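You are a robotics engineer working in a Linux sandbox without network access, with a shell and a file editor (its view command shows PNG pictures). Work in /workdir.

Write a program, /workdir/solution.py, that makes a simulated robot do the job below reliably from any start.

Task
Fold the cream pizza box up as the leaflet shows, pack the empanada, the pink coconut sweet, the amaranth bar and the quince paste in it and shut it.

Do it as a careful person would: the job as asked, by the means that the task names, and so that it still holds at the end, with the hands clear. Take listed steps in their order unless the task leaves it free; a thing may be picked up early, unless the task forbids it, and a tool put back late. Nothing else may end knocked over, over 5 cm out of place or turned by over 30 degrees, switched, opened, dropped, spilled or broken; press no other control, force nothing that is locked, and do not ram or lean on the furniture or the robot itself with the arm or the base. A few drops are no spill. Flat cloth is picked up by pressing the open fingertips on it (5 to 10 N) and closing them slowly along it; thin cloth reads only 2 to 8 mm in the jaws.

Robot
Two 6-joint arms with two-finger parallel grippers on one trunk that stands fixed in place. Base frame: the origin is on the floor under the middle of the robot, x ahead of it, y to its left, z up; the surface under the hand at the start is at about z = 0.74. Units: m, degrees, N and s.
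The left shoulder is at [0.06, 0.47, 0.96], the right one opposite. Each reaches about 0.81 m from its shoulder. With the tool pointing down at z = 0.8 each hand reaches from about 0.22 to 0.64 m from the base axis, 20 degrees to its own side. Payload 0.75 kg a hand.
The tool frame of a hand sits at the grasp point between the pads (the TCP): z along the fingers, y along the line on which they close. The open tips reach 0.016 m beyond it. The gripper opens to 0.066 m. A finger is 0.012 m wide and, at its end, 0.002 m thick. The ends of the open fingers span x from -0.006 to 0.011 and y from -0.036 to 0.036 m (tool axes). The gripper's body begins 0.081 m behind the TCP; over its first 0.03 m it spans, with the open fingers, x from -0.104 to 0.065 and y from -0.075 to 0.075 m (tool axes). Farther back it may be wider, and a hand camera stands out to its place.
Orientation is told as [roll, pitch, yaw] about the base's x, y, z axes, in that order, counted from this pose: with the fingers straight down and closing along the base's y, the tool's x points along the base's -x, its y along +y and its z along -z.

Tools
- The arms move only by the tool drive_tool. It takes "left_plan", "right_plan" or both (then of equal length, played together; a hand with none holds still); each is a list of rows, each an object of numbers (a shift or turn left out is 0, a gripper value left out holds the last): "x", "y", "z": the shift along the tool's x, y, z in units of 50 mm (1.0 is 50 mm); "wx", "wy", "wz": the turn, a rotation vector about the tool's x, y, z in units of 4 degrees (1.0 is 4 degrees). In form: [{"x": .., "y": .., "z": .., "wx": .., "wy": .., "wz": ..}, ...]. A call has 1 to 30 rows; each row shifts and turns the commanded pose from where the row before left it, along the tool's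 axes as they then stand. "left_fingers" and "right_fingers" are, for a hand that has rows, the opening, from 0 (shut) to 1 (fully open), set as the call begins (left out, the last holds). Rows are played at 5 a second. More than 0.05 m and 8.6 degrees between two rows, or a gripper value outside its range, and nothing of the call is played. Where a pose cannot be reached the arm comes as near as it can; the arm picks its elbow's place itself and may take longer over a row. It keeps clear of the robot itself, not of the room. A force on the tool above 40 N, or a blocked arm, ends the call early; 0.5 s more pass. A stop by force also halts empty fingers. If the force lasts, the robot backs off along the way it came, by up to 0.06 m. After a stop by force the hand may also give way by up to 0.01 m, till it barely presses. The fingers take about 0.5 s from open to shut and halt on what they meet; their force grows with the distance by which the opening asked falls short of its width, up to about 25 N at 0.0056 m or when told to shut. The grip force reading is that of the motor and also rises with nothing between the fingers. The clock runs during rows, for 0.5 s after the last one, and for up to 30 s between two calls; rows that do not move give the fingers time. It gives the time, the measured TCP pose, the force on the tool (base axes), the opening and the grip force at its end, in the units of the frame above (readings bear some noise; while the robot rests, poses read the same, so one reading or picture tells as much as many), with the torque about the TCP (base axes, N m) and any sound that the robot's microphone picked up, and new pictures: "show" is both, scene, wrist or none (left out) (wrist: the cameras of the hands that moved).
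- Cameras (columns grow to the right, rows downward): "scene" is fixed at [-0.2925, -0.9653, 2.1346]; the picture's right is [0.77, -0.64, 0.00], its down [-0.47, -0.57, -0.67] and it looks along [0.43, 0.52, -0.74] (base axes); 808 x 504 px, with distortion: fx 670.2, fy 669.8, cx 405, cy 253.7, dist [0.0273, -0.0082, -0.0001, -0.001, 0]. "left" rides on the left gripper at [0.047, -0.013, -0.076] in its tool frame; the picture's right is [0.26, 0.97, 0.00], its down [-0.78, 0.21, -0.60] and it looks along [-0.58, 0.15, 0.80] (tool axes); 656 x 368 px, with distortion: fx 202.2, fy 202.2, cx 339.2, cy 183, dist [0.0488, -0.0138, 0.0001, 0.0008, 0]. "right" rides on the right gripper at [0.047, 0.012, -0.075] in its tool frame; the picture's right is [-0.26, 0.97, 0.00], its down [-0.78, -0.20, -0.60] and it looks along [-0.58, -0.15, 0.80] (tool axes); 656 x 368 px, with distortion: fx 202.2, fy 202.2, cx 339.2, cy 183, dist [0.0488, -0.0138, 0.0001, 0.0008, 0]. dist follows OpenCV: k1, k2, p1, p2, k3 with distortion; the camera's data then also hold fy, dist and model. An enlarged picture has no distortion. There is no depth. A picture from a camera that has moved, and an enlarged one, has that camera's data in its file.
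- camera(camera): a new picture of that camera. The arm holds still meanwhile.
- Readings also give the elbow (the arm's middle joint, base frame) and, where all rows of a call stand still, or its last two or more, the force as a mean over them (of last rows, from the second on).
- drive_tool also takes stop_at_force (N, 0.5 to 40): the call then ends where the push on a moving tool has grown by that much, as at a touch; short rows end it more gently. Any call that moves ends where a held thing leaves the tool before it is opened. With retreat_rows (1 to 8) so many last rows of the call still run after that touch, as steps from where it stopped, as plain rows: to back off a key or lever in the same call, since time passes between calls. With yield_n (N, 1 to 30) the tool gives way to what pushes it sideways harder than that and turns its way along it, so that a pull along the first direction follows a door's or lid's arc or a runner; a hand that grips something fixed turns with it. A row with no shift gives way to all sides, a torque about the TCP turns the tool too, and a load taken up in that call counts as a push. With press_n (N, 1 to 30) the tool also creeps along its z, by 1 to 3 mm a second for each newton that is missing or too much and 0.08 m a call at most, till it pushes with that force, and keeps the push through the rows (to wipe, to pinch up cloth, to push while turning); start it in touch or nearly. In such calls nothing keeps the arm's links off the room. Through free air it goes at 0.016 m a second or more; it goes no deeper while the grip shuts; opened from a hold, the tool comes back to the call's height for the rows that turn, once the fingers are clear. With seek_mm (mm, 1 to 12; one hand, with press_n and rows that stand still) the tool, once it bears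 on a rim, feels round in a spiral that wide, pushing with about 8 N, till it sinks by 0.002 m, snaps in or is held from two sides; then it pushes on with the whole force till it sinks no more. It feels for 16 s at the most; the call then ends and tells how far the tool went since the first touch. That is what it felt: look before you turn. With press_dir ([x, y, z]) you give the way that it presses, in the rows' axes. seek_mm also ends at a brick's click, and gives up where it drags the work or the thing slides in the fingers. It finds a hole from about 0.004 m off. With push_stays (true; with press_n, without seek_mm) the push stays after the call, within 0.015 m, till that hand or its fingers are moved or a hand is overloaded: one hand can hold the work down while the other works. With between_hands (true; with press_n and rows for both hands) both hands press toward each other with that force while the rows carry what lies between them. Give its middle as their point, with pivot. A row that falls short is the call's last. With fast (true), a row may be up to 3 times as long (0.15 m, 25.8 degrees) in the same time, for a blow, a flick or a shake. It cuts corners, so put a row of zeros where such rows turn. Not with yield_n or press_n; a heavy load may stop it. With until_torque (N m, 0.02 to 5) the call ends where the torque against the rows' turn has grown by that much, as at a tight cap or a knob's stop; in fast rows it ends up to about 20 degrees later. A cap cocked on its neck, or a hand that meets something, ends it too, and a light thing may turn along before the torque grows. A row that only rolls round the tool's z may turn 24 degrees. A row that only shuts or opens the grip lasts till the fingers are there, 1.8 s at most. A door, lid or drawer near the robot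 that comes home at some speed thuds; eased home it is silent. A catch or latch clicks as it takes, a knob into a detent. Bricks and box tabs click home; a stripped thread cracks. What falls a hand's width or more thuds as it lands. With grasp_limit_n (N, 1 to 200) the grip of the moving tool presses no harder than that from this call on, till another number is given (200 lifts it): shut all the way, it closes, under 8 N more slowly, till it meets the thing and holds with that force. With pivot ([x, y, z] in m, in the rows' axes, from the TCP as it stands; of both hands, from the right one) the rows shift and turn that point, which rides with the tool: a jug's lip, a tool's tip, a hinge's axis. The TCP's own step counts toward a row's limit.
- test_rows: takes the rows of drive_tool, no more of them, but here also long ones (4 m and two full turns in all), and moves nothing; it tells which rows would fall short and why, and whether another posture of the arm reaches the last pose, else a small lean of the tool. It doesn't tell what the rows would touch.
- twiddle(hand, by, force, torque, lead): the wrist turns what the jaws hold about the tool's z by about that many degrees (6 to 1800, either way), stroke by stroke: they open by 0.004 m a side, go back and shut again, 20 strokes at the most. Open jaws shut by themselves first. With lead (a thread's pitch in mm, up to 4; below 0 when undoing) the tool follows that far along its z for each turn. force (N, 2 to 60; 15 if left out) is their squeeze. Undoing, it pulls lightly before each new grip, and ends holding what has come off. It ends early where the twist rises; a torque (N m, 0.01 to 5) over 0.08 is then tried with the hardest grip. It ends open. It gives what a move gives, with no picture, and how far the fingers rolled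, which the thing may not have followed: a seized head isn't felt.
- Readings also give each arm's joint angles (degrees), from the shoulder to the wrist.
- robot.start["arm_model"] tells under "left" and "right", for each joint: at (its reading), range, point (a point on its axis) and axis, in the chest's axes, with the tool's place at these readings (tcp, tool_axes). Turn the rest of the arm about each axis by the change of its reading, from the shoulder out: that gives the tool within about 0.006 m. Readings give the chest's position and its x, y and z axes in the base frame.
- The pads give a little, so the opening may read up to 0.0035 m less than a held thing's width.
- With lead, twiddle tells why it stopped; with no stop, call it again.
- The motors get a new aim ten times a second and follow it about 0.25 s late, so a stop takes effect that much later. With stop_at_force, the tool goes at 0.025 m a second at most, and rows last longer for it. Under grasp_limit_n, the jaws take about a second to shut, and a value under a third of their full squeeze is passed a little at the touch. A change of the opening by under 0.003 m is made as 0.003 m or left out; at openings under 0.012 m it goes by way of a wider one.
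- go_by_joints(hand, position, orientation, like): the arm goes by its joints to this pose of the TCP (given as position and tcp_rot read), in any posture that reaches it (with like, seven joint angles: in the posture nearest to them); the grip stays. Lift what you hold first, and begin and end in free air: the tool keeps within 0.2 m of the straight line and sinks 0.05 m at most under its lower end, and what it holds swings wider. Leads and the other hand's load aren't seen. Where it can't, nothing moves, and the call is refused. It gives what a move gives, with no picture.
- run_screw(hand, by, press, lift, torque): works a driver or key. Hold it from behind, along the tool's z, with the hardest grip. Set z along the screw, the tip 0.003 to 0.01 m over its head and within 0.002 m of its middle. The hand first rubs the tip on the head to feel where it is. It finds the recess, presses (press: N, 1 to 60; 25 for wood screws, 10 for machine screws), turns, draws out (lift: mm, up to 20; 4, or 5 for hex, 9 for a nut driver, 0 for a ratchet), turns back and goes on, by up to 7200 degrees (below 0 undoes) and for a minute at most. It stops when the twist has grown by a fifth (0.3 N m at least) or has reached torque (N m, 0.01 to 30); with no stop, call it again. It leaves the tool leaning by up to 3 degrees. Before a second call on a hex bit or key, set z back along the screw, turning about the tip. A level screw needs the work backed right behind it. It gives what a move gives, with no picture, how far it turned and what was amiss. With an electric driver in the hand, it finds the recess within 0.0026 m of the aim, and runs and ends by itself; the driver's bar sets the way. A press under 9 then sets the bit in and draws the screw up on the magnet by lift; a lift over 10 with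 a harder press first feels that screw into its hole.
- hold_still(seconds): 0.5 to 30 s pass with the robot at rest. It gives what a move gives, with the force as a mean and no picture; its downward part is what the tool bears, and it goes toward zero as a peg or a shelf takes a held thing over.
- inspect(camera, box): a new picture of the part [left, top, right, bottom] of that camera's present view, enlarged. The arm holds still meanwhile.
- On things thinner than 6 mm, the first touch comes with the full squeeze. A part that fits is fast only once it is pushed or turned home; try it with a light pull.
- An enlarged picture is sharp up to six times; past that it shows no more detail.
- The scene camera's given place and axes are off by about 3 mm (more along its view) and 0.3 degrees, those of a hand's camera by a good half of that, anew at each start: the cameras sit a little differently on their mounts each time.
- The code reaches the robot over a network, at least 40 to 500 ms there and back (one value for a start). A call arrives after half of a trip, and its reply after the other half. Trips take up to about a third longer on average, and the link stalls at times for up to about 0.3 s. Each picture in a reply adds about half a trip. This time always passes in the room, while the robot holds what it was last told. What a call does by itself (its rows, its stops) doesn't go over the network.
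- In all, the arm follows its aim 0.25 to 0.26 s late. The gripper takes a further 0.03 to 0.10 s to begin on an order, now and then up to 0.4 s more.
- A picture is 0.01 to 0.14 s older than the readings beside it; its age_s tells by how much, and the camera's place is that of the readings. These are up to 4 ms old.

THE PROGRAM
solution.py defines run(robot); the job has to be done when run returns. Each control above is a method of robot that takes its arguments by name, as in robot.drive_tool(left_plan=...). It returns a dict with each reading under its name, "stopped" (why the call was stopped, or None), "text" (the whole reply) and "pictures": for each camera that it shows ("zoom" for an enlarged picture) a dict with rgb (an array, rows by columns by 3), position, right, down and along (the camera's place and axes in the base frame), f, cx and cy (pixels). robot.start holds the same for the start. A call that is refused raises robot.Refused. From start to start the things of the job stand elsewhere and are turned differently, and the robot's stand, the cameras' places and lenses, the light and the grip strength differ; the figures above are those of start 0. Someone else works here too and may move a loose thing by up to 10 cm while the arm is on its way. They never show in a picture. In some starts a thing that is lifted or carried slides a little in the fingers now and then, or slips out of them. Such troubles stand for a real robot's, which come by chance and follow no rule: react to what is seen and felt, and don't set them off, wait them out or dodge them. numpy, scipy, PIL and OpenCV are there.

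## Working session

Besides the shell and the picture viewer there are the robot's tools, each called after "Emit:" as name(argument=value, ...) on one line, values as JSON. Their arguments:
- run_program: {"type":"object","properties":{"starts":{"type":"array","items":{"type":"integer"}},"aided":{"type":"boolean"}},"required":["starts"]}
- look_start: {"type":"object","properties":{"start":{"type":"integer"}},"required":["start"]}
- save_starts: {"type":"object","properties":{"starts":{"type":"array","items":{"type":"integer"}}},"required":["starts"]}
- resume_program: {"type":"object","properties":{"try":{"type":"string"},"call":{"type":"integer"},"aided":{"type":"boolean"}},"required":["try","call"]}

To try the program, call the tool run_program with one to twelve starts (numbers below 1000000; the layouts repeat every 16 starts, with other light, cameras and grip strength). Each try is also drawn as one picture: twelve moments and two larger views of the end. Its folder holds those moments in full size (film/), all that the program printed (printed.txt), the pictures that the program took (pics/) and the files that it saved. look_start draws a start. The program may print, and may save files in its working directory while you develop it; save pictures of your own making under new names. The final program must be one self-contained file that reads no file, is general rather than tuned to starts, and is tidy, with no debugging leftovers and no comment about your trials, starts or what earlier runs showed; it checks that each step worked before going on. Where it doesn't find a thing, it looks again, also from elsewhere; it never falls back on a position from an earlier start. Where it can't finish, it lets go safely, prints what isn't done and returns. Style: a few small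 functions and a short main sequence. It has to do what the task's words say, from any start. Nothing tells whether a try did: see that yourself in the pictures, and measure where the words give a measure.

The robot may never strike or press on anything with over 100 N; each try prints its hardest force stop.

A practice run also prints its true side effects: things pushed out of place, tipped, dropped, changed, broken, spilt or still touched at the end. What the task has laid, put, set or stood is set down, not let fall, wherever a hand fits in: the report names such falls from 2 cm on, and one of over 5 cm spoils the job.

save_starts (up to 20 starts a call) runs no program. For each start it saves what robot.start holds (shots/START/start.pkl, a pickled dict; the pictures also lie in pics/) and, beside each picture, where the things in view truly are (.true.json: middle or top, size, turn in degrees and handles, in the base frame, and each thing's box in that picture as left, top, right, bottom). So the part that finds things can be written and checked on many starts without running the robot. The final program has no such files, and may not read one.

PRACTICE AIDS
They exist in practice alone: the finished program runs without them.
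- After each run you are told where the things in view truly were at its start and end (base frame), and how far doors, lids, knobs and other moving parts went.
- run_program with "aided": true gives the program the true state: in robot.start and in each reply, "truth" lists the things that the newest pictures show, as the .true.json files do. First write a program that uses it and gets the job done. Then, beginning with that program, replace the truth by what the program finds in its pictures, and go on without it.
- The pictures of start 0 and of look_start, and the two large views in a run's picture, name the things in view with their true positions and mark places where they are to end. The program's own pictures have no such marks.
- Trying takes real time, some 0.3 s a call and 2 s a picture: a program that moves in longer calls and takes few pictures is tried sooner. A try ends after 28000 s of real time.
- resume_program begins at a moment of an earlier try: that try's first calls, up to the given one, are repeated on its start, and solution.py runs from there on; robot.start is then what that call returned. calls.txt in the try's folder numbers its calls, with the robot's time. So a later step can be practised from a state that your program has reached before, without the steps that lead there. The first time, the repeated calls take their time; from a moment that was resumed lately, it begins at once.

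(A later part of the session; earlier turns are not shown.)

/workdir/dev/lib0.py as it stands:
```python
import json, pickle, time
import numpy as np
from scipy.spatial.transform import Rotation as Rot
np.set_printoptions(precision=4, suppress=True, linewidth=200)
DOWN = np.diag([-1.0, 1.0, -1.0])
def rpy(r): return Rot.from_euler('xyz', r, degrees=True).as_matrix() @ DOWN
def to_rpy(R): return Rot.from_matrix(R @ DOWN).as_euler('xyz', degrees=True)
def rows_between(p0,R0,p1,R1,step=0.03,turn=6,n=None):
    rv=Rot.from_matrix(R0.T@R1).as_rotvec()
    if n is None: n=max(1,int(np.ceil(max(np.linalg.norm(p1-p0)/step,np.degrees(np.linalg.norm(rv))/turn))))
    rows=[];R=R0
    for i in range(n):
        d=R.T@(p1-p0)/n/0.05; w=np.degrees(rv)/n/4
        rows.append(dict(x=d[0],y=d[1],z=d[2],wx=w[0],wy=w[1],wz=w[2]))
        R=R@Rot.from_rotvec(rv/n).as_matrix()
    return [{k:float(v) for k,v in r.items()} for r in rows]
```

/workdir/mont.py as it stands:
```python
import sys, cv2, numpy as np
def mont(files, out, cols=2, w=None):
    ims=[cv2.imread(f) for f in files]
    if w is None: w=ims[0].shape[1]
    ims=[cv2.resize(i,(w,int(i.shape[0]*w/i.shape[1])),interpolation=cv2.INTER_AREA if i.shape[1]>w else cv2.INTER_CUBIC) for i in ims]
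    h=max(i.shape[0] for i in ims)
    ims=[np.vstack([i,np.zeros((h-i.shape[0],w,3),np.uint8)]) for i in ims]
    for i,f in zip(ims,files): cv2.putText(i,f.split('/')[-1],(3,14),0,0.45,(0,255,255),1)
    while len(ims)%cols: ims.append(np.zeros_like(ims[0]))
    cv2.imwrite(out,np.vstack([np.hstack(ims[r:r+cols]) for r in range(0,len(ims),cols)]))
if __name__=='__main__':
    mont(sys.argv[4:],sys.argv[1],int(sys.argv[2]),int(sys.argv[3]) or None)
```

```bash
cd /workdir; ls runs/003*; ls runs/003*/pics; cut -c1-220 runs/003*/printed.txt
```

```text
calls.txt
film
film.png
log.pkl
pics
printed.txt
solution.py
000_left.json
000_left.png
000_right.json
000_right.png
000_scene.json
000_scene.png
054_left.json
054_left.png
055_zoom.json
055_zoom.png
072_left.json
072_left.png
072_scene.json
072_scene.png
still 0.56s t 0.8 cmd [0.352  0.038  0.9839] [0. 0. 0.] err [0. 0. 0.] [0.7, 0.5, -0.1] F [2.7, -3.2, 2.0] None 16
still 0.55s t 1.7 cmd [0.352  0.038  0.9839] [0. 0. 0.] err [-0.1  0.  -0.1] [0.7, 0.5, -0.1] F [2.6, -3.2, 1.7] None 16
still 0.55s t 2.6 cmd [0.352  0.038  0.9839] [0. 0. 0.] err [-0.1  0.  -0.1] [0.7, 0.5, -0.1] F [2.0, -2.3, 2.3] None 16
time: 2.6
left_position: [0.3519, 0.038, 0.9838]
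left_tcp_rot: [0.7, 0.5, -0.1]
left_ft_force: [2.0, -2.3, 2.3]
left_mean force: [2.33, -3.01, 1.79]
left_ft_torque: [0.16, 0.18, -0.03]
left_grip_width: 0.066
left_grasp_force: 0.1
left_joint angles: [55.9, 36.1, 0.0, 50.8, 0.1, 94.0, 55.8]
left_elbow: [0.186, 0.2841, 1.1671]
right_position: [0.3778, -0.3207, 0.9776]
right_tcp_rot: [-0.3, 0.4, 0.1]
right_ft_force: [2.2, -0.4, 0.1]
right_mean force: [1.43, 0.49, 0.4]
right_ft_torque: [0.03, 0.0, -0.01]
right_grip_width: 0.066
right_grasp_force: 0.0
right_joint angles: [25.3, 0.9, 0.0, 104.9, -0.1, 74.8, 25.1]
right_elbow: [0.1181, -0.443, 1.259]
left joints allow a turn about the tool's z of: [230.0, -120.0]
chest position: [-0.0, 0.0001, 0.96]
chest axes: [[1.0, 0.0, 0.0], [0.0, 1.0, 0.0], [0.0, 0.0, 1.0]]
 0.95s t 4.1 cmd [ 0.3 -0.4  1. ] [0. 0. 0.] err [ 4.1  1.5 -1.4] [-0.3, 0.6, 0.1] F [9.6, 2.8, 1.7] None 16
a 0.89s t 5.3 cmd [0.35 0.1  0.95] [0. 0. 0.] err [-1.8 -2.8 -8.9] [1.5, 1.2, 0.0] F [10.8, -14.7, 0.7] None 16
still 0.85s t 6.2 cmd [0.35 0.1  0.95] [0. 0. 0.] err [-2.5 -1.7 -9.1] [1.5, 1.2, -0.1] F [10.4, -14.5, 2.6] None 16
b 1.41s t 8.3 cmd [0.35 0.3  0.95] [0. 0. 0.] err [-1.  -0.5 -0.2] [0.5, 1.1, -0.2] F [11.2, -7.0, 1.9] None 16
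still 0.58s t 9.2 cmd [0.35 0.3  0.95] [0. 0. 0.] err [-1.6  0.4 -0.2] [0.5, 1.2, -0.1] F [10.1, -7.1, 0.8] None 16
a 1.47s t 11.3 cmd [0.35 0.1  0.95] [0. 0. 0.] err [-2.1  4.7  6.8] [0.1, 0.2, 0.0] F [-9.9, 13.1, -3.8] None 16
still 1.03s t 12.2 cmd [0.35 0.1  0.95] [0. 0. 0.] err [-2.   3.8  6.8] [0.1, 0.2, 0.0] F [-9.8, 12.5, -4.8] None 16
b 1.39s t 14.2 cmd [0.35 0.3  0.95] [0. 0. 0.] err [-1.  -1.   0.2] [0.5, 1.1, -0.2] F [10.5, -7.6, 1.2] None 16
still 0.59s t 15.1 cmd [0.35 0.3  0.95] [0. 0. 0.] err [-1.5 -0.2  0.1] [0.5, 1.2, -0.1] F [11.2, -6.9, 0.8] None 16
a 1.39s t 17.2 cmd [0.35 0.1  0.95] [0. 0. 0.] err [-1.4  3.9  4.3] [0.1, 0.2, 0.0] F [-9.6, 12.8, -4.4] None 16
x+ 0.97s t 18.1 cmd [0.351 0.1   0.95 ] [0. 0. 0.] err [-1.6  2.4  4.6] [0.1, 0.2, 0.0] F [-9.7, 12.8, -4.6] None 16
x+ 0.66s t 19.0 cmd [0.352 0.1   0.95 ] [0. 0. 0.] err [-2.5  2.2  4.7] [0.1, 0.2, 0.0] F [-10.1, 12.4, -3.3] None 16
x+ 0.66s t 19.9 cmd [0.353 0.1   0.95 ] [0. 0. 0.] err [-2.8  1.6  4.8] [0.1, 0.2, 0.0] F [-11.2, 13.9, -4.6] None 16
x+ 0.64s t 20.7 cmd [0.354 0.1   0.95 ] [0. 0. 0.] err [-3.5  1.3  4.6] [0.1, 0.2, 0.0] F [-9.9, 12.5, -3.8] None 16
x+ 0.65s t 21.6 cmd [0.355 0.1   0.95 ] [0. 0. 0.] err [-3.4  0.8  5.1] [0.1, 0.2, 0.0] F [-11.2, 13.1, -4.8] None 16
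x+ 0.64s t 22.4 cmd [0.356 0.1   0.95 ] [0. 0. 0.] err [-2.9  0.7  5.5] [0.1, 0.2, 0.0] F [-12.5, 11.9, -4.5] None 16
x+ 0.86s t 23.3 cmd [0.357 0.1   0.95 ] [0. 0. 0.] err [-2.7  0.7  5. ] [0.1, 0.2, 0.0] F [-11.4, 13.0, -3.4] None 16
x+ 0.56s t 24.2 cmd [0.358 0.1   0.95 ] [0. 0. 0.] err [-3.5  0.6  5.1] [0.1, 0.2, 0.0] F [-10.8, 11.0, -3.4] None 16
x- 0.55s t 25.1 cmd [0.357 0.1   0.95 ] [0. 0. 0.] err [-2.3  0.5  5.2] [0.1, 0.2, 0.0] F [-9.9, 11.1, -3.6] None 16
x- 0.55s t 25.9 cmd [0.356 0.1   0.95 ] [0. 0. 0.] err [-1.2  0.5  5.3] [0.1, 0.2, 0.0] F [-6.4, 8.3, -2.3] None 16
x- 0.54s t 26.8 cmd [0.355 0.1   0.95 ] [0. 0. 0.] err [-0.2  0.4  5.3] [0.1, 0.2, 0.0] F [1.7, -2.3, 1.8] None 16
x- 0.54s t 27.6 cmd [0.354 0.1   0.95 ] [0. 0. 0.] err [0.7 0.5 5.1] [0.1, 0.2, 0.0] F [2.0, -0.9, 2.2] None 16
x- 0.82s t 28.5 cmd [0.353 0.1   0.95 ] [0. 0. 0.] err [0.8 0.  5. ] [0.2, 0.2, 0.0] F [4.8, -4.6, 3.4] None 16
x- 0.52s t 29.4 cmd [0.352 0.1   0.95 ] [0. 0. 0.] err [0.9 0.4 4.1] [0.3, 0.3, 0.0] F [6.0, -7.0, 4.9] None 16
x- 0.53s t 30.3 cmd [0.351 0.1   0.95 ] [0. 0. 0.] err [0.6 0.7 2.3] [0.5, 0.4, 0.0] F [7.5, -8.2, 4.9] None 16
x- 0.54s t 31.2 cmd [0.35 0.1  0.95] [0. 0. 0.] err [0.6 0.1 1.9] [0.5, 0.4, 0.0] F [6.4, -7.4, 3.3] None 16
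z+ 0.51s t 32.0 cmd [0.35  0.1   0.951] [0. 0. 0.] err [0.5 0.2 0.8] [0.5, 0.4, 0.0] F [2.6, -2.1, 1.2] None 16
z+ 0.52s t 32.9 cmd [0.35  0.1   0.952] [0. 0. 0.] err [ 0.4  0.2 -0.2] [0.5, 0.4, 0.0] F [1.8, -0.4, -1.2] None 16
z+ 0.85s t 33.8 cmd [0.35  0.1   0.953] [0. 0. 0.] err [ 0.1  0.6 -1.1] [0.6, 0.5, -0.1] F [0.3, 1.0, -2.2] None 16
z+ 0.56s t 34.7 cmd [0.35  0.1   0.954] [0. 0. 0.] err [-0.2  0.8 -1.9] [0.7, 0.6, -0.1] F [0.9, -0.1, -2.3] None 16
z+ 0.56s t 35.5 cmd [0.35  0.1   0.955] [0. 0. 0.] err [-0.5  1.1 -2.8] [0.8, 0.7, -0.1] F [1.1, -1.6, -2.8] None 16
z+ 0.57s t 36.4 cmd [0.35  0.1   0.956] [0. 0. 0.] err [-1.3  1.8 -3.4] [1.0, 0.8, -0.1] F [-3.0, 5.3, -4.8] None 16
z+ 0.62s t 37.3 cmd [0.35  0.1   0.957] [0. 0. 0.] err [-1.5  2.  -4.1] [1.0, 0.9, -0.1] F [-1.6, 1.7, -4.6] None 16
z+ 0.57s t 38.2 cmd [0.35  0.1   0.958] [0. 0. 0.] err [-1.3  2.2 -4.8] [1.1, 0.9, -0.1] F [-5.4, 5.8, -5.5] None 16
z- 0.91s t 39.1 cmd [0.35  0.1   0.957] [0. 0. 0.] err [-1.2  2.1 -3.5] [1.1, 0.9, -0.1] F [-2.7, 3.9, -4.3] None 16
z- 0.55s t 39.9 cmd [0.35  0.1   0.956] [0. 0. 0.] err [-1.1  2.  -2.3] [1.1, 0.9, -0.1] F [-1.2, 2.5, -3.5] None 16
z- 0.55s t 40.8 cmd [0.35  0.1   0.955] [0. 0. 0.] err [-1.2  1.7 -1.2] [1.0, 0.8, -0.1] F [1.0, -0.6, -0.1] None 16
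z- 0.55s t 41.7 cmd [0.35  0.1   0.954] [0. 0. 0.] err [-1.2  1.6 -0.1] [0.9, 0.8, -0.1] F [0.4, -1.5, -0.4] None 16
z- 0.55s t 42.5 cmd [0.35  0.1   0.953] [0. 0. 0.] err [-0.2  0.3  1. ] [0.7, 0.5, -0.1] F [6.2, -8.0, 3.2] None 16
z- 0.56s t 43.4 cmd [0.35  0.1   0.952] [0. 0. 0.] err [0.  0.1 1.9] [0.6, 0.5, -0.1] F [5.6, -7.4, 3.0] None 16
z- 0.83s t 44.3 cmd [0.35  0.1   0.951] [0. 0. 0.] err [-0.1  0.2  2.7] [0.6, 0.5, -0.1] F [5.2, -6.8, 2.9] None 16
z- 0.58s t 45.1 cmd [0.35 0.1  0.95] [0. 0. 0.] err [ 0.2 -0.2  3.5] [0.5, 0.4, -0.1] F [6.2, -7.1, 4.5] None 16
look 1.58s t 46.6 cmd [0.36 0.12 0.95] [ 0. 20.  0.] err [-2.4  0.6  5.3] [0.3, 19.9, 0.0] F [-14.1, 13.7, -4.1] None 16
time: 46.6
left_position: [0.3576, 0.1206, 0.9553]
left_tcp_rot: [0.3, 19.9, 0.0]
left_ft_force: [-14.1, 13.7, -4.1]
left_ft_torque: [-0.09, -0.23, 0.12]
left_grip_width: 0.066
left_grasp_force: 0.0
left_joint angles: [43.7, 32.0, 0.0, 65.7, 13.6, 97.0, 43.6]
left_elbow: [0.2109, 0.3249, 1.1831]
right_position: [0.3004, -0.4007, 0.9995]
right_tcp_rot: [-0.3, 0.5, -0.1]
right_ft_force: [2.7, 1.1, -1.6]
right_ft_torque: [0.03, -0.04, -0.02]
right_grip_width: 0.066
right_grasp_force: 0.0
right_joint angles: [16.2, -18.9, 0.0, 121.2, -0.1, 78.4, 16.2]
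right_elbow: [0.0211, -0.481, 1.2629]
left joints allow a turn about the tool's z of: [210.0, -130.0]
chest position: [-0.0, 0.0001, 0.96]
chest axes: [[1.0, 0.0, 0.0], [0.0, 1.0, 0.0], [0.0, 0.0, 1.0]]
2.12 times; it has an f, cx and cy of its own
above 1.51s t 48.8 cmd [0.43 0.1  0.8 ] [0. 0. 0.] err [-0.4  1.6 11.2] [-0.3, 0.2, 0.0] F [3.1, -1.8, 4.6] None 16
touch 1.39s t 50.1 cmd [0.43 0.1  0.74] [0. 0. 0.] err [-2.   3.5 63.9] [0.3, 0.7, -0.1] F [-2.0, 3.3, -1.1] stopped in row 3 (left hand): the force on the tool changed by as much as was asked; the commanded pose now lie
time: 50.1
left_position: [0.428, 0.1035, 0.8039]
left_tcp_rot: [0.3, 0.7, -0.1]
left_ft_force: [-2.0, 3.3, -1.1]
left_ft_torque: [-0.26, -0.22, -0.02]
left_grip_width: 0.0
left_grasp_force: 16.6
left_joint angles: [44.8, 44.2, 0.0, 71.5, 0.4, 65.0, 44.5]
left_elbow: [0.2389, 0.2932, 1.134]
right_position: [0.3003, -0.4007, 0.9995]
right_tcp_rot: [-0.3, 0.5, -0.1]
right_ft_force: [-0.9, 0.5, -0.6]
right_ft_torque: [0.07, -0.16, 0.0]
right_grip_width: 0.066
right_grasp_force: 0.1
right_joint angles: [16.2, -18.9, 0.0, 121.2, -0.1, 78.3, 16.2]
right_elbow: [0.0211, -0.481, 1.2629]
left joints allow a turn about the tool's z of: [220.0, -130.0]
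chest position: [-0.0, 0.0001, 0.96]
chest axes: [[1.0, 0.0, 0.0], [0.0, 1.0, 0.0], [0.0, 0.0, 1.0]]
stopped in row 3 (left hand): the force on the tool changed by as much as was asked; the commanded pose now lies on the row's line, as far along as the tool got
still 0.64s t 51.0 cmd [0.428  0.1035 0.8039] [0. 0. 0.] err [-0.7  0.5  2.1] [0.7, 1.1, 0.0] F [-9.8, 10.0, -0.9] None 16
z- 0.71s t 51.9 cmd [0.428  0.1035 0.8019] [0. 0. 0.] err [-0.6  0.2  4.3] [0.6, 1.1, 0.0] F [-8.3, 9.1, -0.1] None 16
z- 0.66s t 52.8 cmd [0.428  0.1035 0.7999] [0. 0. 0.] err [-0.5 -0.1  6.2] [0.6, 1.0, 0.0] F [-7.8, 9.3, 1.9] None 16
z- 0.68s t 53.6 cmd [0.428  0.1035 0.7979] [0. 0. 0.] err [ 0.6 -1.5  8.2] [0.3, 0.7, 0.0] F [-2.6, 2.9, 3.0] None 16
z- 0.69s t 54.5 cmd [0.428  0.1035 0.7959] [0. 0. 0.] err [ 1.  -1.9 10.1] [0.2, 0.6, 0.0] F [-5.0, 5.6, 2.9] None 16
z- 0.89s t 55.4 cmd [0.428  0.1035 0.7939] [0. 0. 0.] err [ 1.3 -2.4 11. ] [0.1, 0.5, -0.1] F [-3.1, 4.8, 3.1] None 16
z- 0.68s t 56.2 cmd [0.428  0.1035 0.7919] [0. 0. 0.] err [ 1.  -2.3 10.8] [0.2, 0.6, -0.1] F [-3.9, 4.8, 3.0] None 16
z- 0.71s t 57.1 cmd [0.428  0.1035 0.7899] [0. 0. 0.] err [ 1.2 -2.5 11.3] [0.1, 0.6, -0.1] F [-3.3, 4.5, 3.8] None 16
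z- 0.70s t 58.0 cmd [0.428  0.1035 0.7879] [0. 0. 0.] err [ 2.1 -3.4 11.5] [-0.1, 0.4, -0.1] F [1.6, -0.7, 4.0] None 16
z- 0.65s t 58.8 cmd [0.428  0.1035 0.7859] [0. 0. 0.] err [ 2.3 -3.7 12.5] [-0.2, 0.3, -0.1] F [3.8, -3.4, 4.4] None 16
z- 0.62s t 59.7 cmd [0.428  0.1035 0.7839] [0. 0. 0.] err [ 2.1 -3.6 12.4] [-0.1, 0.3, -0.1] F [0.9, 0.2, 4.2] None 16
still 1.96s t 60.6 cmd [0.428  0.1035 0.7839] [0. 0. 0.] err [ 2.  -3.6 12.1] [-0.1, 0.3, -0.1] F [0.8, 0.3, 3.2] None 16
z+ 0.67s t 61.6 cmd [0.428  0.1035 0.7859] [0. 0. 0.] err [ 1.7 -3.4  9.7] [-0.1, 0.4, -0.1] F [2.1, -2.1, 3.3] None 16
z+ 0.57s t 62.5 cmd [0.428  0.1035 0.7879] [0. 0. 0.] err [ 1.4 -3.1  7.6] [0.0, 0.4, -0.1] F [-7.5, 6.7, 2.1] None 16
z+ 0.52s t 63.4 cmd [0.428  0.1035 0.7899] [0. 0. 0.] err [ 1.1 -2.9  5.7] [0.1, 0.6, -0.1] F [-3.8, 4.6, -0.1] None 16
z+ 0.54s t 64.3 cmd [0.428  0.1035 0.7919] [0. 0. 0.] err [ 0.2 -2.1  3.6] [0.4, 0.8, -0.1] F [-8.3, 8.5, -0.4] None 16
z+ 0.54s t 65.2 cmd [0.428  0.1035 0.7939] [0. 0. 0.] err [-0.2 -1.7  1.8] [0.5, 1.0, -0.1] F [-5.5, 5.4, -1.9] None 16
z+ 0.52s t 66.1 cmd [0.428  0.1035 0.7959] [0. 0. 0.] err [-0.5 -1.   0. ] [0.6, 1.1, -0.1] F [-1.6, 1.2, -1.6] None 16
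z+ 0.82s t 67.0 cmd [0.428  0.1035 0.7979] [0. 0. 0.] err [-1.3 -0.4 -1.9] [0.8, 1.3, -0.1] F [-4.0, 4.8, -3.5] None 16
z+ 0.53s t 67.8 cmd [0.428  0.1035 0.7999] [0. 0. 0.] err [-1.7 -0.1 -3.7] [0.9, 1.4, -0.1] F [-4.8, 5.6, -1.9] None 16
z+ 0.54s t 68.7 cmd [0.428  0.1035 0.8019] [0. 0. 0.] err [-2.1  0.4 -5.2] [1.2, 1.6, -0.1] F [-5.4, 6.4, -3.5] None 16
z+ 0.54s t 69.6 cmd [0.428  0.1035 0.8039] [0. 0. 0.] err [-2.1  0.3 -6.7] [1.2, 1.6, -0.1] F [-0.5, 2.0, -3.8] None 16
z+ 0.56s t 70.4 cmd [0.428  0.1035 0.8059] [0. 0. 0.] err [-2.5  0.5 -8.4] [1.3, 1.7, -0.1] F [-0.6, 1.4, -4.9] None 16
z+ 0.53s t 71.3 cmd [0.428  0.1035 0.8079] [0. 0. 0.] err [ -3.    0.9 -10. ] [1.4, 1.8, -0.1] F [2.2, -1.7, -5.5] None 16
z+ 0.82s t 72.2 cmd [0.428  0.1035 0.8099] [0. 0. 0.] err [ -4.    1.9 -11.5] [1.7, 2.1, -0.1] F [-3.0, 2.3, -6.2] None 16
z+ 0.52s t 73.0 cmd [0.428  0.1035 0.8119] [0. 0. 0.] err [ -4.4   2.1 -12.8] [1.8, 2.2, -0.1] F [-2.3, 2.2, -6.3] None 16
z+ 0.55s t 73.9 cmd [0.428  0.1035 0.8139] [0. 0. 0.] err [ -4.2   2.1 -13.6] [1.8, 2.3, -0.1] F [0.3, 0.3, -7.2] None 16
```

```bash
cd /workdir; cat > dev/kin.py <<'EOF'
class Chain:
    """Kinematics of one arm, from robot.start['arm_model'] (the fixed third joint is left out)."""
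    def __init__(self, model, chest):
        use = [i for i, (lo, hi) in enumerate(model['range']) if hi > lo]
        self.use = use
        self.q0 = np.radians([model['at'][i] for i in use])
        self.lo, self.hi = np.radians([model['range'][i] for i in use]).T
        self.pts = np.array([model['point'][i] for i in use]) + chest
        self.axes = np.array([model['axis'][i] for i in use])
        self.axes /= np.linalg.norm(self.axes, axis=1)[:, None]
        self.T0 = pose(np.array(model['tcp']) + chest, Rot.from_matrix(np.array(model['tool_axes']).T).as_matrix())
    def fk(self, q, full=False):
        T = np.eye(4); pts = []; axes = []
        for p, a, d in zip(self.pts, self.axes, q - self.q0):
            pts.append(T[:3, :3] @ p + T[:3, 3]); axes.append(T[:3, :3] @ a)
            R = rotvec(a * d)
            T = T @ pose(p - R @ p, R)
        T = T @ self.T0
        return (T, np.array(pts), np.array(axes)) if full else T
    def jac(self, q):
        T, pts, axes = self.fk(q, True)
        return T, np.vstack([np.cross(axes, T[:3, 3] - pts).T, axes.T])
    def ik(self, T, q, iters=30):
        q = np.array(q, float)
        for _ in range(iters):
            Tq, J = self.jac(q)
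            e = np.r_[T[:3, 3] - Tq[:3, 3], logrot(T[:3, :3] @ Tq[:3, :3].T)]
            if np.abs(e).max() < 1e-6: break
            d = np.linalg.solve(J.T @ J + 1e-6 * np.eye(6), J.T @ e)
            q = np.clip(q + d * min(1, 0.3 / np.abs(d).max()), self.lo, self.hi)
        return q
def pose(p, R=np.eye(3)):
    T = np.eye(4); T[:3, :3] = R; T[:3, 3] = p
    return T
def rotvec(v):
    return cv2.Rodrigues(np.asarray(v, float))[0]
def logrot(R):
    return Rot.from_matrix(R).as_rotvec()
EOF
sed -i 's/^import json, pickle, time/import json, pickle, time, cv2/' dev/lib0.py
cat > tmp/an1.py <<'EOF'
exec(open('dev/lib0.py').read()); exec(open('dev/kin.py').read())
st=pickle.load(open('shots/1/start.pkl','rb'))
ch=Chain(st['arm_model']['left'],np.array([0,0,0.96]))
log=pickle.load(open('runs/003_start1/log.pkl','rb'))
np.set_printoptions(precision=2)
X=[];Y=[]
for tag,h,p,R,r in log[:46]:
    if h!='left': continue
    qr=np.radians(r['left_joint angles'])[ch.use]
    q=ch.ik(pose(r['left_position'],rpy(r['left_tcp_rot'])),qr)
    qc=ch.ik(pose(p,R),q)
    T,J=ch.jac(q)
    tau=J.T@np.r_[r['left_ft_force'],r['left_ft_torque']]
    X.append(np.degrees(qc-q));Y.append(tau)
    if len(X)<14: print(tag,np.degrees(q-qr),np.degrees(qc-q),tau)
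X=np.array(X);Y=np.array(Y)
for j in range(6):
    A=np.c_[X[:,j],np.ones(len(X))]; c=np.linalg.lstsq(A,Y[:,j],rcond=None)[0]; print(j,c,np.std(Y[:,j]-A@c),X[:,j].min(),X[:,j].max())
print(np.linalg.norm(np.diff(ch.pts,axis=0),axis=1))
print({k:v for k,v in log[-1][-1].items() if k not in('text','truth','pictures')}.keys())
EOF
python3 tmp/an1.py; python3 mont.py tmp/a.png 2 0 runs/003_start1/pics/055_zoom.png runs/003_start1/pics/054_left.png runs/003_start1/pics/072_left.png runs/003_start1/pics/072_scene.png
```

```text
still [ 0.03  0.01  0.05 -0.04 -0.09 -0.02] [ 0.01 -0.87  1.51 -0.02 -1.5   0.11] [-0.22 -0.72 -1.14 -0.03 -0.61 -0.01]
still [ 0.03 -0.01  0.1  -0.04 -0.02 -0.01] [-0.   -0.85  1.46 -0.02 -1.47  0.1 ] [-0.2  -0.53 -1.   -0.03 -0.56  0.01]
still [ 0.03 -0.01  0.   -0.04 -0.02 -0.01] [-0.   -0.85  1.46 -0.02 -1.47  0.1 ] [-0.16 -0.89 -1.   -0.01 -0.36 -0.03]
a [-0.03  0.01  0.01  0.07 -0.09 -0.  ] [-0.37 -1.95  1.39 -0.03 -1.36 -0.35] [ 0.15 -0.44 -4.75  0.13 -3.4   0.06]
still [-0.04 -0.04  0.06  0.06 -0.09 -0.01] [-0.36 -1.7   0.94 -0.03 -1.16 -0.24] [ 0.26 -1.24 -5.12  0.15 -3.22  0.04]
b [-0.04  0.04  0.01  0.05 -0.02 -0.15] [-0.09 -0.65  0.74 -0.13 -1.29  0.16] [ 0.13 -0.43 -4.28  0.02 -2.29 -0.02]
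still [-0.05  0.03 -0.05  0.11  0.04 -0.08] [ 0.02 -0.53  0.59 -0.18 -1.35  0.19] [ 0.31 -0.09 -3.73  0.13 -2.15  0.02]
a [ 0.01 -0.06 -0.03  0.03  0.01  0.04] [ 0.19  1.13 -0.47 -0.1  -0.86  0.21] [-0.15  1.54  5.05  0.01  3.   -0.01]
still [-0.04 -0.01  0.03  0.03  0.   -0.  ] [ 0.14  0.97 -0.23 -0.1  -0.95  0.15] [-0.02  1.99  5.18  0.05  2.87  0.01]
b [-0.07 -0.04  0.01  0.06 -0.03 -0.07] [-0.16 -0.67  0.84 -0.13 -1.38  0.09] [ 0.41 -0.22 -4.01  0.17 -2.26 -0.01]
still [ 0.02 -0.03 -0.07  0.11  0.11  0.  ] [-0.06 -0.58  0.71 -0.19 -1.42  0.12] [ 0.08 -0.04 -3.94 -0.01 -2.27  0.  ]
a [-0.   -0.05  0.07  0.03  0.01  0.03] [ 0.2   0.82 -0.47 -0.1  -0.55  0.22] [-0.16  1.87  5.14 -0.03  2.91 -0.02]
x+ [-0.06 -0.03 -0.    0.03 -0.05 -0.03] [ 0.07  0.62 -0.09 -0.1  -0.73  0.09] [-0.14  1.95  5.19 -0.03  2.91 -0.  ]
0 [-1.61 -0.02] 0.25515579901447893 -0.36915784141193947 0.20102282452575082
1 [0.99 0.57] 1.1601611836347916 -1.9493184188873083 1.1289466631933263
2 [-5.68  3.76] 1.8843525087288548 -0.47188770523810625 1.5088799146310947
3 [-1.42 -0.05] 0.1258214028401505 -0.18542207257137325 0.2077671057811581
4 [5.61 6.45] 1.3067103154247757 -1.5426099134733107 -0.5542758491441703
5 [-0.16  0.01] 0.019752754759548373 -0.3635032864450796 0.2194787258829597
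[0.05 0.31 0.2  0.1  0.1 ]
dict_keys(['stopped', 'time', 'left_position', 'left_tcp_rot', 'left_ft_force', 'left_ft_torque', 'left_grip_width', 'left_grasp_force', 'left_joint angles', 'left_elbow', 'right_position', 'right_tcp_rot', 'right_ft_force', 'right_ft_torque', 'right_grip_width', 'right_grasp_force', 'right_joint angles', 'right_elbow', "left joints allow a turn about the tool's z of", 'chest position', 'chest axes'])
```

View /workdir/tmp/a.png

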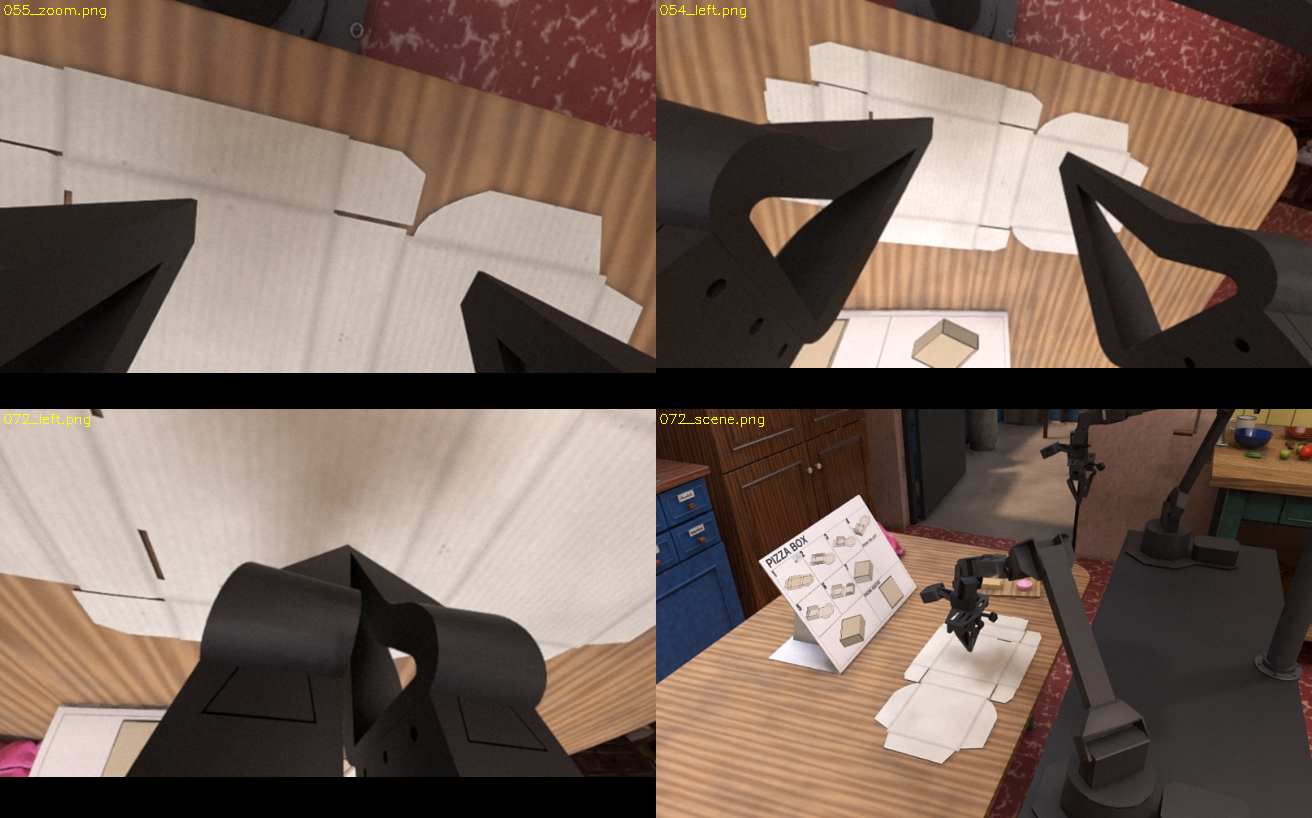

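```bash
cd /workdir; cat dev/lib0.py dev/kin.py > solution.py; cat >> solution.py <<'EOF'
def strip(r): return {k:({c:{a:b for a,b in p.items() if a!='rgb'} for c,p in v.items()} if k=='pictures' else v) for k,v in r.items() if k!='text'}
def run(robot):
    log=[]
    st=robot.start
    rng=np.random.default_rng(0)
    H=('left','right')
    ch={h:Chain(st['arm_model'][h],np.array([0,0,0.96])) for h in H}
    q={h:ch[h].q0 for h in H}
    cmd={}
    for h,p in (('left',[0.33,0.25,0.95]),('right',[0.33,-0.25,0.95])):
        r=robot.go_by_joints(hand=h,position=p,orientation=[0,0,0]); cmd[h]=pose(p,rpy([0,0,0]))
        log.append((dict(cmd),strip(r)))
    for i in range(48):
        act=H[(i//12)%2]
        new={}
        for h in H:
            s=1 if h=='left' else -1
            while True:
                if h==act: p=[rng.uniform(0.3,0.48),s*rng.uniform(-0.02,0.2)+0.03,rng.uniform(0.82,0.95)]
                else: p=[rng.uniform(0.25,0.45),s*rng.uniform(0.38,0.45),rng.uniform(0.87,1.0)]
                R=rotvec(np.radians([-s*rng.uniform(-10,45),rng.uniform(-35,20),0]))@rpy([0,0,rng.uniform(-90,90) if h==act else 0])
                T=pose(p,R); qq=ch[h].ik(T,q[h])
                if np.abs(ch[h].fk(qq)-T).max()<1e-4 and qq[2]>0.4 and qq[4]>0.3 and abs(qq[5])<2.8 and (T@[-0.104,0,-0.1,1])[0]<0.58: break
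            new[h]=T;q[h]=qq
        n=max(len(rows_between(cmd[h][:3,3],cmd[h][:3,:3],new[h][:3,3],new[h][:3,:3],turn=7)) for h in H)
        plans={h+'_plan':rows_between(cmd[h][:3,3],cmd[h][:3,:3],new[h][:3,3],new[h][:3,:3],n=n) for h in H}
        r=robot.drive_tool(**plans); cmd=new
        if r['stopped']: print(i,r['stopped'])
        r0=strip(r)
        r=robot.camera(camera=act)
        log.append((dict(cmd),r0,strip(r),r['pictures'][act]))
    pickle.dump(log,open('log.pkl','wb'))
EOF
```

```text
(no output)
```

Emit:
run_program(starts=[1,17], aided=true)

```text
start 1: the program ran to its end; ended at 163 s after 98 calls; force stops 0; side effects: none; picture: runs/004_start1/film.png
truly, at the start (base frame, m): cream pizza box middle [0.428, 0.063, 0.741], turned 1.0 degrees; empanada middle [0.444, -0.359, 0.759], turned -163.0 degrees; cream pizza box inside top [0.428, 0.065, 0.743], turned 1.0 degrees; pink coconut sweet middle [0.413, -0.279, 0.759], turned 107.0 degrees; amaranth bar middle [0.512, -0.249, 0.758], turned -167.0 degrees; quince paste middle [0.542, -0.328, 0.758], turned -159.0 degrees; cream pizza box left side middle [0.322, 0.062, 0.741], turned to 0.0 degrees (shut 90.0, open 0.0); sweets board middle [0.478, -0.303, 0.744], turned 107.0 degrees; cream pizza box left front ear middle [0.323, -0.05, 0.741], turned to -0.0 degrees (shut 90.0, open 0.0); cream pizza box front wall middle [0.429, -0.048, 0.741], turned to -0.0 degrees (shut 90.0, open 0.0); cream pizza box wall top middle [0.429, -0.076, 0.741], turned to -0.0 degrees (shut 90.0, open 0.0); cream pizza box left back ear middle [0.321, 0.173, 0.741], turned to 0.0 degrees (shut 90.0, open 0.0); cream pizza box back wall middle [0.427, 0.175, 0.741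], turned to -0.0 degrees (shut 90.0, open 0.0); cream pizza box inner wall middle [0.43, -0.103, 0.741], turned to 0.0 degrees (shut 90.0, open 0.0); cream pizza box right side middle [0.534, 0.065, 0.741], turned to 0.0 degrees (shut 90.0, open 0.0); cream pizza box right front ear middle [0.535, -0.048, 0.741], turned to -0.0 degrees (shut 90.0, open 0.0)
truly, at the end (base frame, m): cream pizza box middle [0.428, 0.063, 0.741], turned 1.0 degrees; empanada middle [0.444, -0.359, 0.759], turned -163.0 degrees; cream pizza box inside top [0.428, 0.065, 0.743], turned 1.0 degrees; pink coconut sweet middle [0.413, -0.279, 0.759], turned 107.0 degrees; amaranth bar middle [0.512, -0.249, 0.758], turned -167.0 degrees; quince paste middle [0.542, -0.328, 0.758], turned -159.0 degrees; cream pizza box wall top middle [0.429, -0.076, 0.741], turned to -0.0 degrees (shut 90.0, open 0.0); cream pizza box left front ear middle [0.323, -0.05, 0.741], turned to -0.0 degrees (shut 90.0, open 0.0); cream pizza box front wall middle [0.429, -0.048, 0.741], turned to -0.0 degrees (shut 90.0, open 0.0); cream pizza box inner wall middle [0.43, -0.103, 0.741], turned to 0.0 degrees (shut 90.0, open 0.0); cream pizza box left side middle [0.322, 0.062, 0.741], turned to 0.0 degrees (shut 90.0, open 0.0); cream pizza box right front ear middle [0.535, -0.048, 0.741], turned to -0.0 degrees (shut 90.0, open 0.0); cream pizza box left lid wing middle [0.33, 0.283, 0.741], turned to 0.0 degrees (shut 90.0, open 0.0); cream pizza box lid flap middle [0.425, 0.382, 0.741], turned to 0.0 degrees (shut 90.0, open 0.0); cream pizza box right side middle [0.534, 0.065, 0.741], turned to 0.0 degrees (shut 90.0, open 0.0); cream pizza box lid middle [0.426, 0.281, 0.741], turned to 0.0 degrees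 (shut 90.0, open 0.0)
truly, parts that move: cream pizza box left side turns from 90 (shut) to 0 (open) degrees: 0 at the start, 0 to 0 on the way, 0 at the end; cream pizza box left front ear turns from 90 (shut) to 0 (open) degrees: -0 at the start, -0 to -0 on the way, -0 at the end; cream pizza box front wall turns from 90 (shut) to 0 (open) degrees: -0 at the start, -0 to -0 on the way, -0 at the end; cream pizza box wall top turns from 90 (shut) to 0 (open) degrees: -0 at the start, -0 to -0 on the way, -0 at the end; cream pizza box left back ear turns from 90 (shut) to 0 (open) degrees: 0 at the start, 0 to 0 on the way, 0 at the end; cream pizza box back wall turns from 90 (shut) to 0 (open) degrees: -0 at the start, -0 to -0 on the way, -0 at the end; cream pizza box inner wall turns from 90 (shut) to 0 (open) degrees: 0 at the start, 0 to 0 on the way, 0 at the end; cream pizza box right side turns from 90 (shut) to 0 (open) degrees: 0 at the start, 0 to 0 on the way, 0 at the end

start 17: the program ran to its end; ended at 178 s after 98 calls; force stops 0; side effects: none; picture: runs/004_start17/film.png
truly, at the start (base frame, m): cream pizza box middle [0.428, 0.063, 0.741], turned 1.0 degrees; empanada middle [0.444, -0.359, 0.759], turned -163.0 degrees; cream pizza box inside top [0.428, 0.065, 0.743], turned 1.0 degrees; pink coconut sweet middle [0.413, -0.279, 0.759], turned 107.0 degrees; amaranth bar middle [0.512, -0.249, 0.758], turned -167.0 degrees; quince paste middle [0.542, -0.328, 0.758], turned -159.0 degrees; cream pizza box left side middle [0.322, 0.062, 0.741], turned to 0.0 degrees (shut 90.0, open 0.0); cream pizza box left front ear middle [0.323, -0.05, 0.741], turned to -0.0 degrees (shut 90.0, open 0.0); cream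 pizza box left back ear middle [0.321, 0.173, 0.741], turned to 0.0 degrees (shut 90.0, open 0.0); cream pizza box front wall middle [0.429, -0.048, 0.741], turned to -0.0 degrees (shut 90.0, open 0.0); cream pizza box wall top middle [0.429, -0.076, 0.741], turned to -0.0 degrees (shut 90.0, open 0.0); sweets board middle [0.478, -0.303, 0.744], turned 107.0 degrees; cream pizza box inner wall middle [0.43, -0.103, 0.741], turned to 0.0 degrees (shut 90.0, open 0.0); cream pizza box back wall middle [0.427, 0.175, 0.741], turned to -0.0 degrees (shut 90.0, open 0.0); cream pizza box right side middle [0.534, 0.065, 0.741], turned to 0.0 degrees (shut 90.0, open 0.0); cream pizza box left lid wing middle [0.33, 0.283, 0.741], turned to 0.0 degrees (shut 90.0, open 0.0)
truly, at the end (base frame, m): cream pizza box middle [0.428, 0.063, 0.741], turned 1.0 degrees; empanada middle [0.444, -0.359, 0.759], turned -163.0 degrees; cream pizza box inside top [0.428, 0.065, 0.743], turned 1.0 degrees; pink coconut sweet middle [0.413, -0.279, 0.759], turned 107.0 degrees; amaranth bar middle [0.512, -0.249, 0.758], turned -167.0 degrees; quince paste middle [0.542, -0.328, 0.758], turned -159.0 degrees; cream pizza box left front ear middle [0.323, -0.05, 0.741], turned to -0.0 degrees (shut 90.0, open 0.0); cream pizza box wall top middle [0.429, -0.076, 0.741], turned to -0.0 degrees (shut 90.0, open 0.0); cream pizza box front wall middle [0.429, -0.048, 0.741], turned to -0.0 degrees (shut 90.0, open 0.0); cream pizza box inner wall middle [0.43, -0.103, 0.741], turned to 0.0 degrees (shut 90.0, open 0.0); cream pizza box left side middle [0.322, 0.062, 0.741], turned to 0.0 degrees (shut 90.0, open 0.0); cream pizza box right front ear middle [0.535, -0.048, 0.741], turned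 to -0.0 degrees (shut 90.0, open 0.0); cream pizza box left lid wing middle [0.33, 0.283, 0.741], turned to 0.0 degrees (shut 90.0, open 0.0); cream pizza box lid flap middle [0.425, 0.382, 0.741], turned to 0.0 degrees (shut 90.0, open 0.0); cream pizza box right side middle [0.534, 0.065, 0.741], turned to 0.0 degrees (shut 90.0, open 0.0); cream pizza box lid middle [0.426, 0.281, 0.741], turned to 0.0 degrees (shut 90.0, open 0.0)
truly, parts that move: cream pizza box left side turns from 90 (shut) to 0 (open) degrees: 0 at the start, 0 to 0 on the way, 0 at the end; cream pizza box left front ear turns from 90 (shut) to 0 (open) degrees: -0 at the start, -0 to -0 on the way, -0 at the end; cream pizza box left back ear turns from 90 (shut) to 0 (open) degrees: 0 at the start, 0 to 0 on the way, 0 at the end; cream pizza box front wall turns from 90 (shut) to 0 (open) degrees: -0 at the start, -0 to -0 on the way, -0 at the end; cream pizza box wall top turns from 90 (shut) to 0 (open) degrees: -0 at the start, -0 to -0 on the way, -0 at the end; cream pizza box inner wall turns from 90 (shut) to 0 (open) degrees: 0 at the start, 0 to 0 on the way, 0 at the end; cream pizza box back wall turns from 90 (shut) to 0 (open) degrees: -0 at the start, -0 to -0 on the way, -0 at the end; cream pizza box right side turns from 90 (shut) to 0 (open) degrees: 0 at the start, 0 to 0 on the way, 0 at the end
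```

```bash
cd /workdir; ls runs/
```

```text
002_start3
003_start1
004_start1
004_start17
```

```bash
cd /workdir; cat > tmp/an2.py <<'EOF'
exec(open('dev/lib0.py').read()); exec(open('dev/kin.py').read())
import PIL.Image, PIL.ImageDraw
st=pickle.load(open('shots/1/start.pkl','rb'))
np.set_printoptions(precision=2)
img=np.full((4*260,6*260,3),255,np.uint8)
row=0
for run in ['004_start1','004_start17']:
  log=pickle.load(open(f'runs/{run}/log.pkl','rb'))[2:]
  for h in ('left','right'):
    ch=Chain(st['arm_model'][h],np.array([0,0,0.96]))
    Q=[];QC=[];TAU=[];Q2=[]
    for cmd,r,r2,pic in log:
        qr=np.radians(r[h+'_joint angles'])[ch.use]
        q=ch.ik(pose(r[h+'_position'],rpy(r[h+'_tcp_rot'])),qr)
        Q2.append(ch.ik(pose(r2[h+'_position'],rpy(r2[h+'_tcp_rot'])),qr))
        qc=ch.ik(cmd[h],q); T,J=ch.jac(q)
        Q.append(q);QC.append(qc);TAU.append(J.T@np.r_[r[h+'_ft_force'],r[h+'_ft_torque']])
    Q,QC,TAU,Q2=map(np.array,(Q,QC,TAU,Q2))
    E=np.degrees(QC-Q)[1:]; D=np.degrees(np.diff(QC,axis=0)); TAU=TAU[1:]
    print(run,h,'drift',np.degrees(Q2-Q).std(0))
    for j in range(6):
        m=np.abs(D[:,j])>3
        A=np.c_[np.sign(D[m,j]),np.ones(m.sum())]; c=np.linalg.lstsq(A,E[m,j],rcond=None)[0]
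        k=np.polyfit(E[:,j],TAU[:,j],1)
        print(j,'deadband,offset',c,'res %.2f'%np.std(E[m,j]-A@c),' k',k, 'res %.2f'%np.std(TAU[:,j]-np.polyval(k,E[:,j])))
        ox,oy=j*260+130,row*260+130
        cv2.line(img,(ox-120,oy),(ox+120,oy),(0,0,0));cv2.line(img,(ox,oy-120),(ox,oy+120),(0,0,0))
        for d,e in zip(D[:,j],E[:,j]): cv2.circle(img,(int(ox+np.clip(d,-30,30)*4),int(oy-e*60)),2,(255,0,0),-1)
    row+=1
cv2.imwrite('tmp/a.png',img)
EOF
python3 tmp/an2.py
```

```text
Traceback (most recent call last):
  File "/workdir/tmp/an2.py", line 15, in <module>
    Q2.append(ch.ik(pose(r2[h+'_position'],rpy(r2[h+'_tcp_rot'])),qr))
                         ~~^^^^^^^^^^^^^^^
KeyError: 'left_position'
```

View /workdir/tmp/a.png

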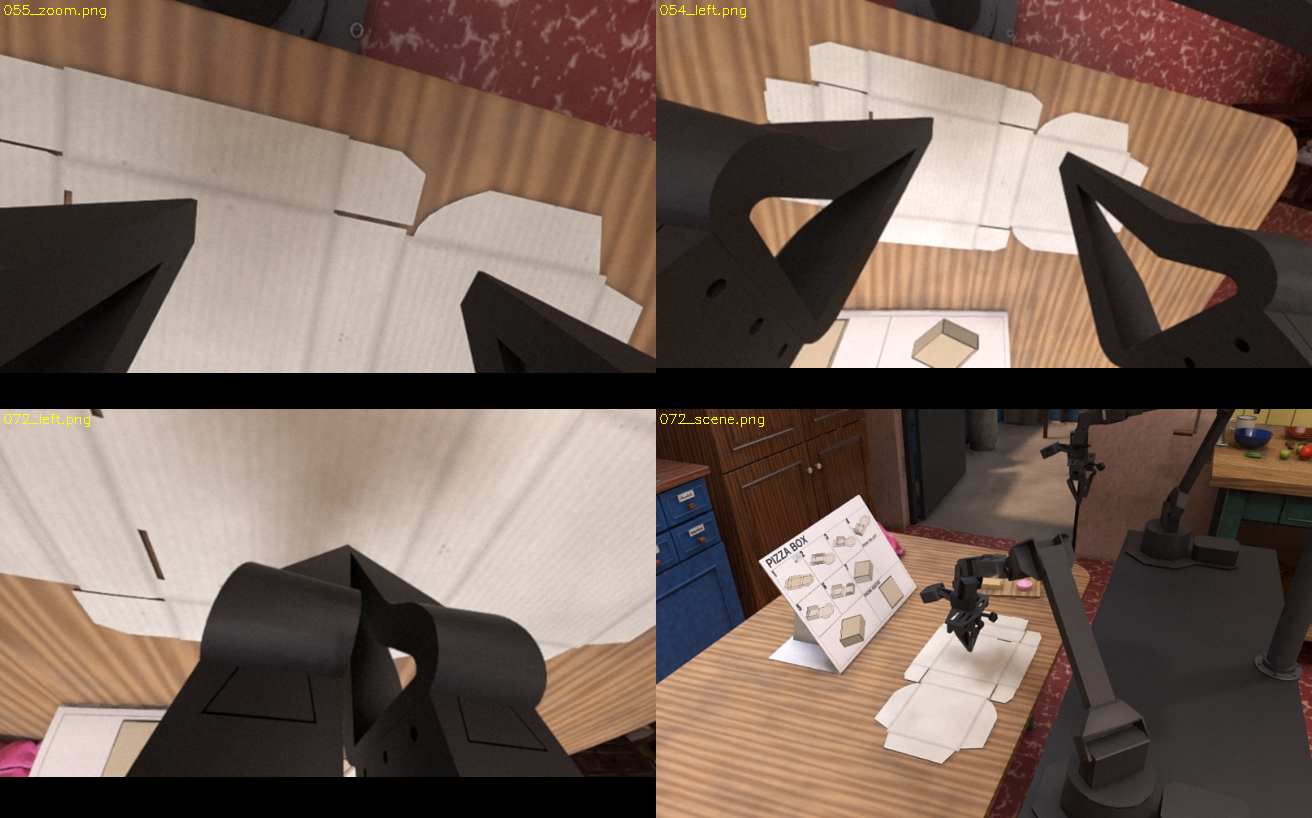

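```bash
cd /workdir; sed -i "s/Q2.append(.*/Q2.append(q)/; s/print(run,h,'drift'.*/print(run,h)/" tmp/an2.py; python3 tmp/an2.py
```

```text
004_start1 left
0 deadband,offset [0.28 0.06] res 0.16  k [-0.87  0.07] res 0.87
1 deadband,offset [ 0.93 -1.08] res 0.39  k [0.23 0.76] res 1.14
2 deadband,offset [ 0.5  -0.39] res 0.43  k [-5.07 -1.93] res 2.10
3 deadband,offset [ 0.27 -0.08] res 0.25  k [ 0.03 -0.06] res 0.42
4 deadband,offset [0.28 0.16] res 0.31  k [ 3.24 -0.72] res 1.94
5 deadband,offset [0.31 0.16] res 0.34  k [-0.03 -0.  ] res 0.04
004_start1 right
0 deadband,offset [0.19 0.06] res 0.23  k [-0.71  0.14] res 0.94
1 deadband,offset [ 0.83 -0.84] res 0.49  k [-0.42 -0.11] res 1.23
2 deadband,offset [ 0.46 -0.47] res 0.39  k [-3.88 -1.83] res 1.97
3 deadband,offset [0.34 0.01] res 0.58  k [ 0.05 -0.02] res 0.39
4 deadband,offset [ 0.22 -0.05] res 0.34  k [1.47 0.22] res 1.80
5 deadband,offset [0.37 0.11] res 0.57  k [ 0.01 -0.01] res 0.05
004_start17 left
0 deadband,offset [0.3  0.04] res 0.20  k [-0.3  -0.07] res 0.84
1 deadband,offset [ 0.94 -1.06] res 0.38  k [0.2  0.69] res 1.20
2 deadband,offset [ 0.6  -0.34] res 0.36  k [-5.27 -1.82] res 1.53
3 deadband,offset [ 0.23 -0.09] res 0.30  k [ 0.05 -0.06] res 0.44
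4 deadband,offset [0.31 0.13] res 0.31  k [ 2.93 -0.63] res 1.99
5 deadband,offset [0.27 0.16] res 0.28  k [-0.02  0.  ] res 0.04
004_start17 right
0 deadband,offset [0.2  0.06] res 0.14  k [-1.09  0.14] res 0.93
1 deadband,offset [ 0.87 -0.81] res 0.48  k [-0.43 -0.15] res 1.23
2 deadband,offset [ 0.5  -0.54] res 0.47  k [-3.42 -1.97] res 2.16
3 deadband,offset [0.38 0.02] res 0.36  k [ 0.05 -0.02] res 0.42
4 deadband,offset [ 0.21 -0.  ] res 0.34  k [1.72 0.11] res 1.77
5 deadband,offset [0.29 0.1 ] res 0.31  k [0. 0.] res 0.04
```

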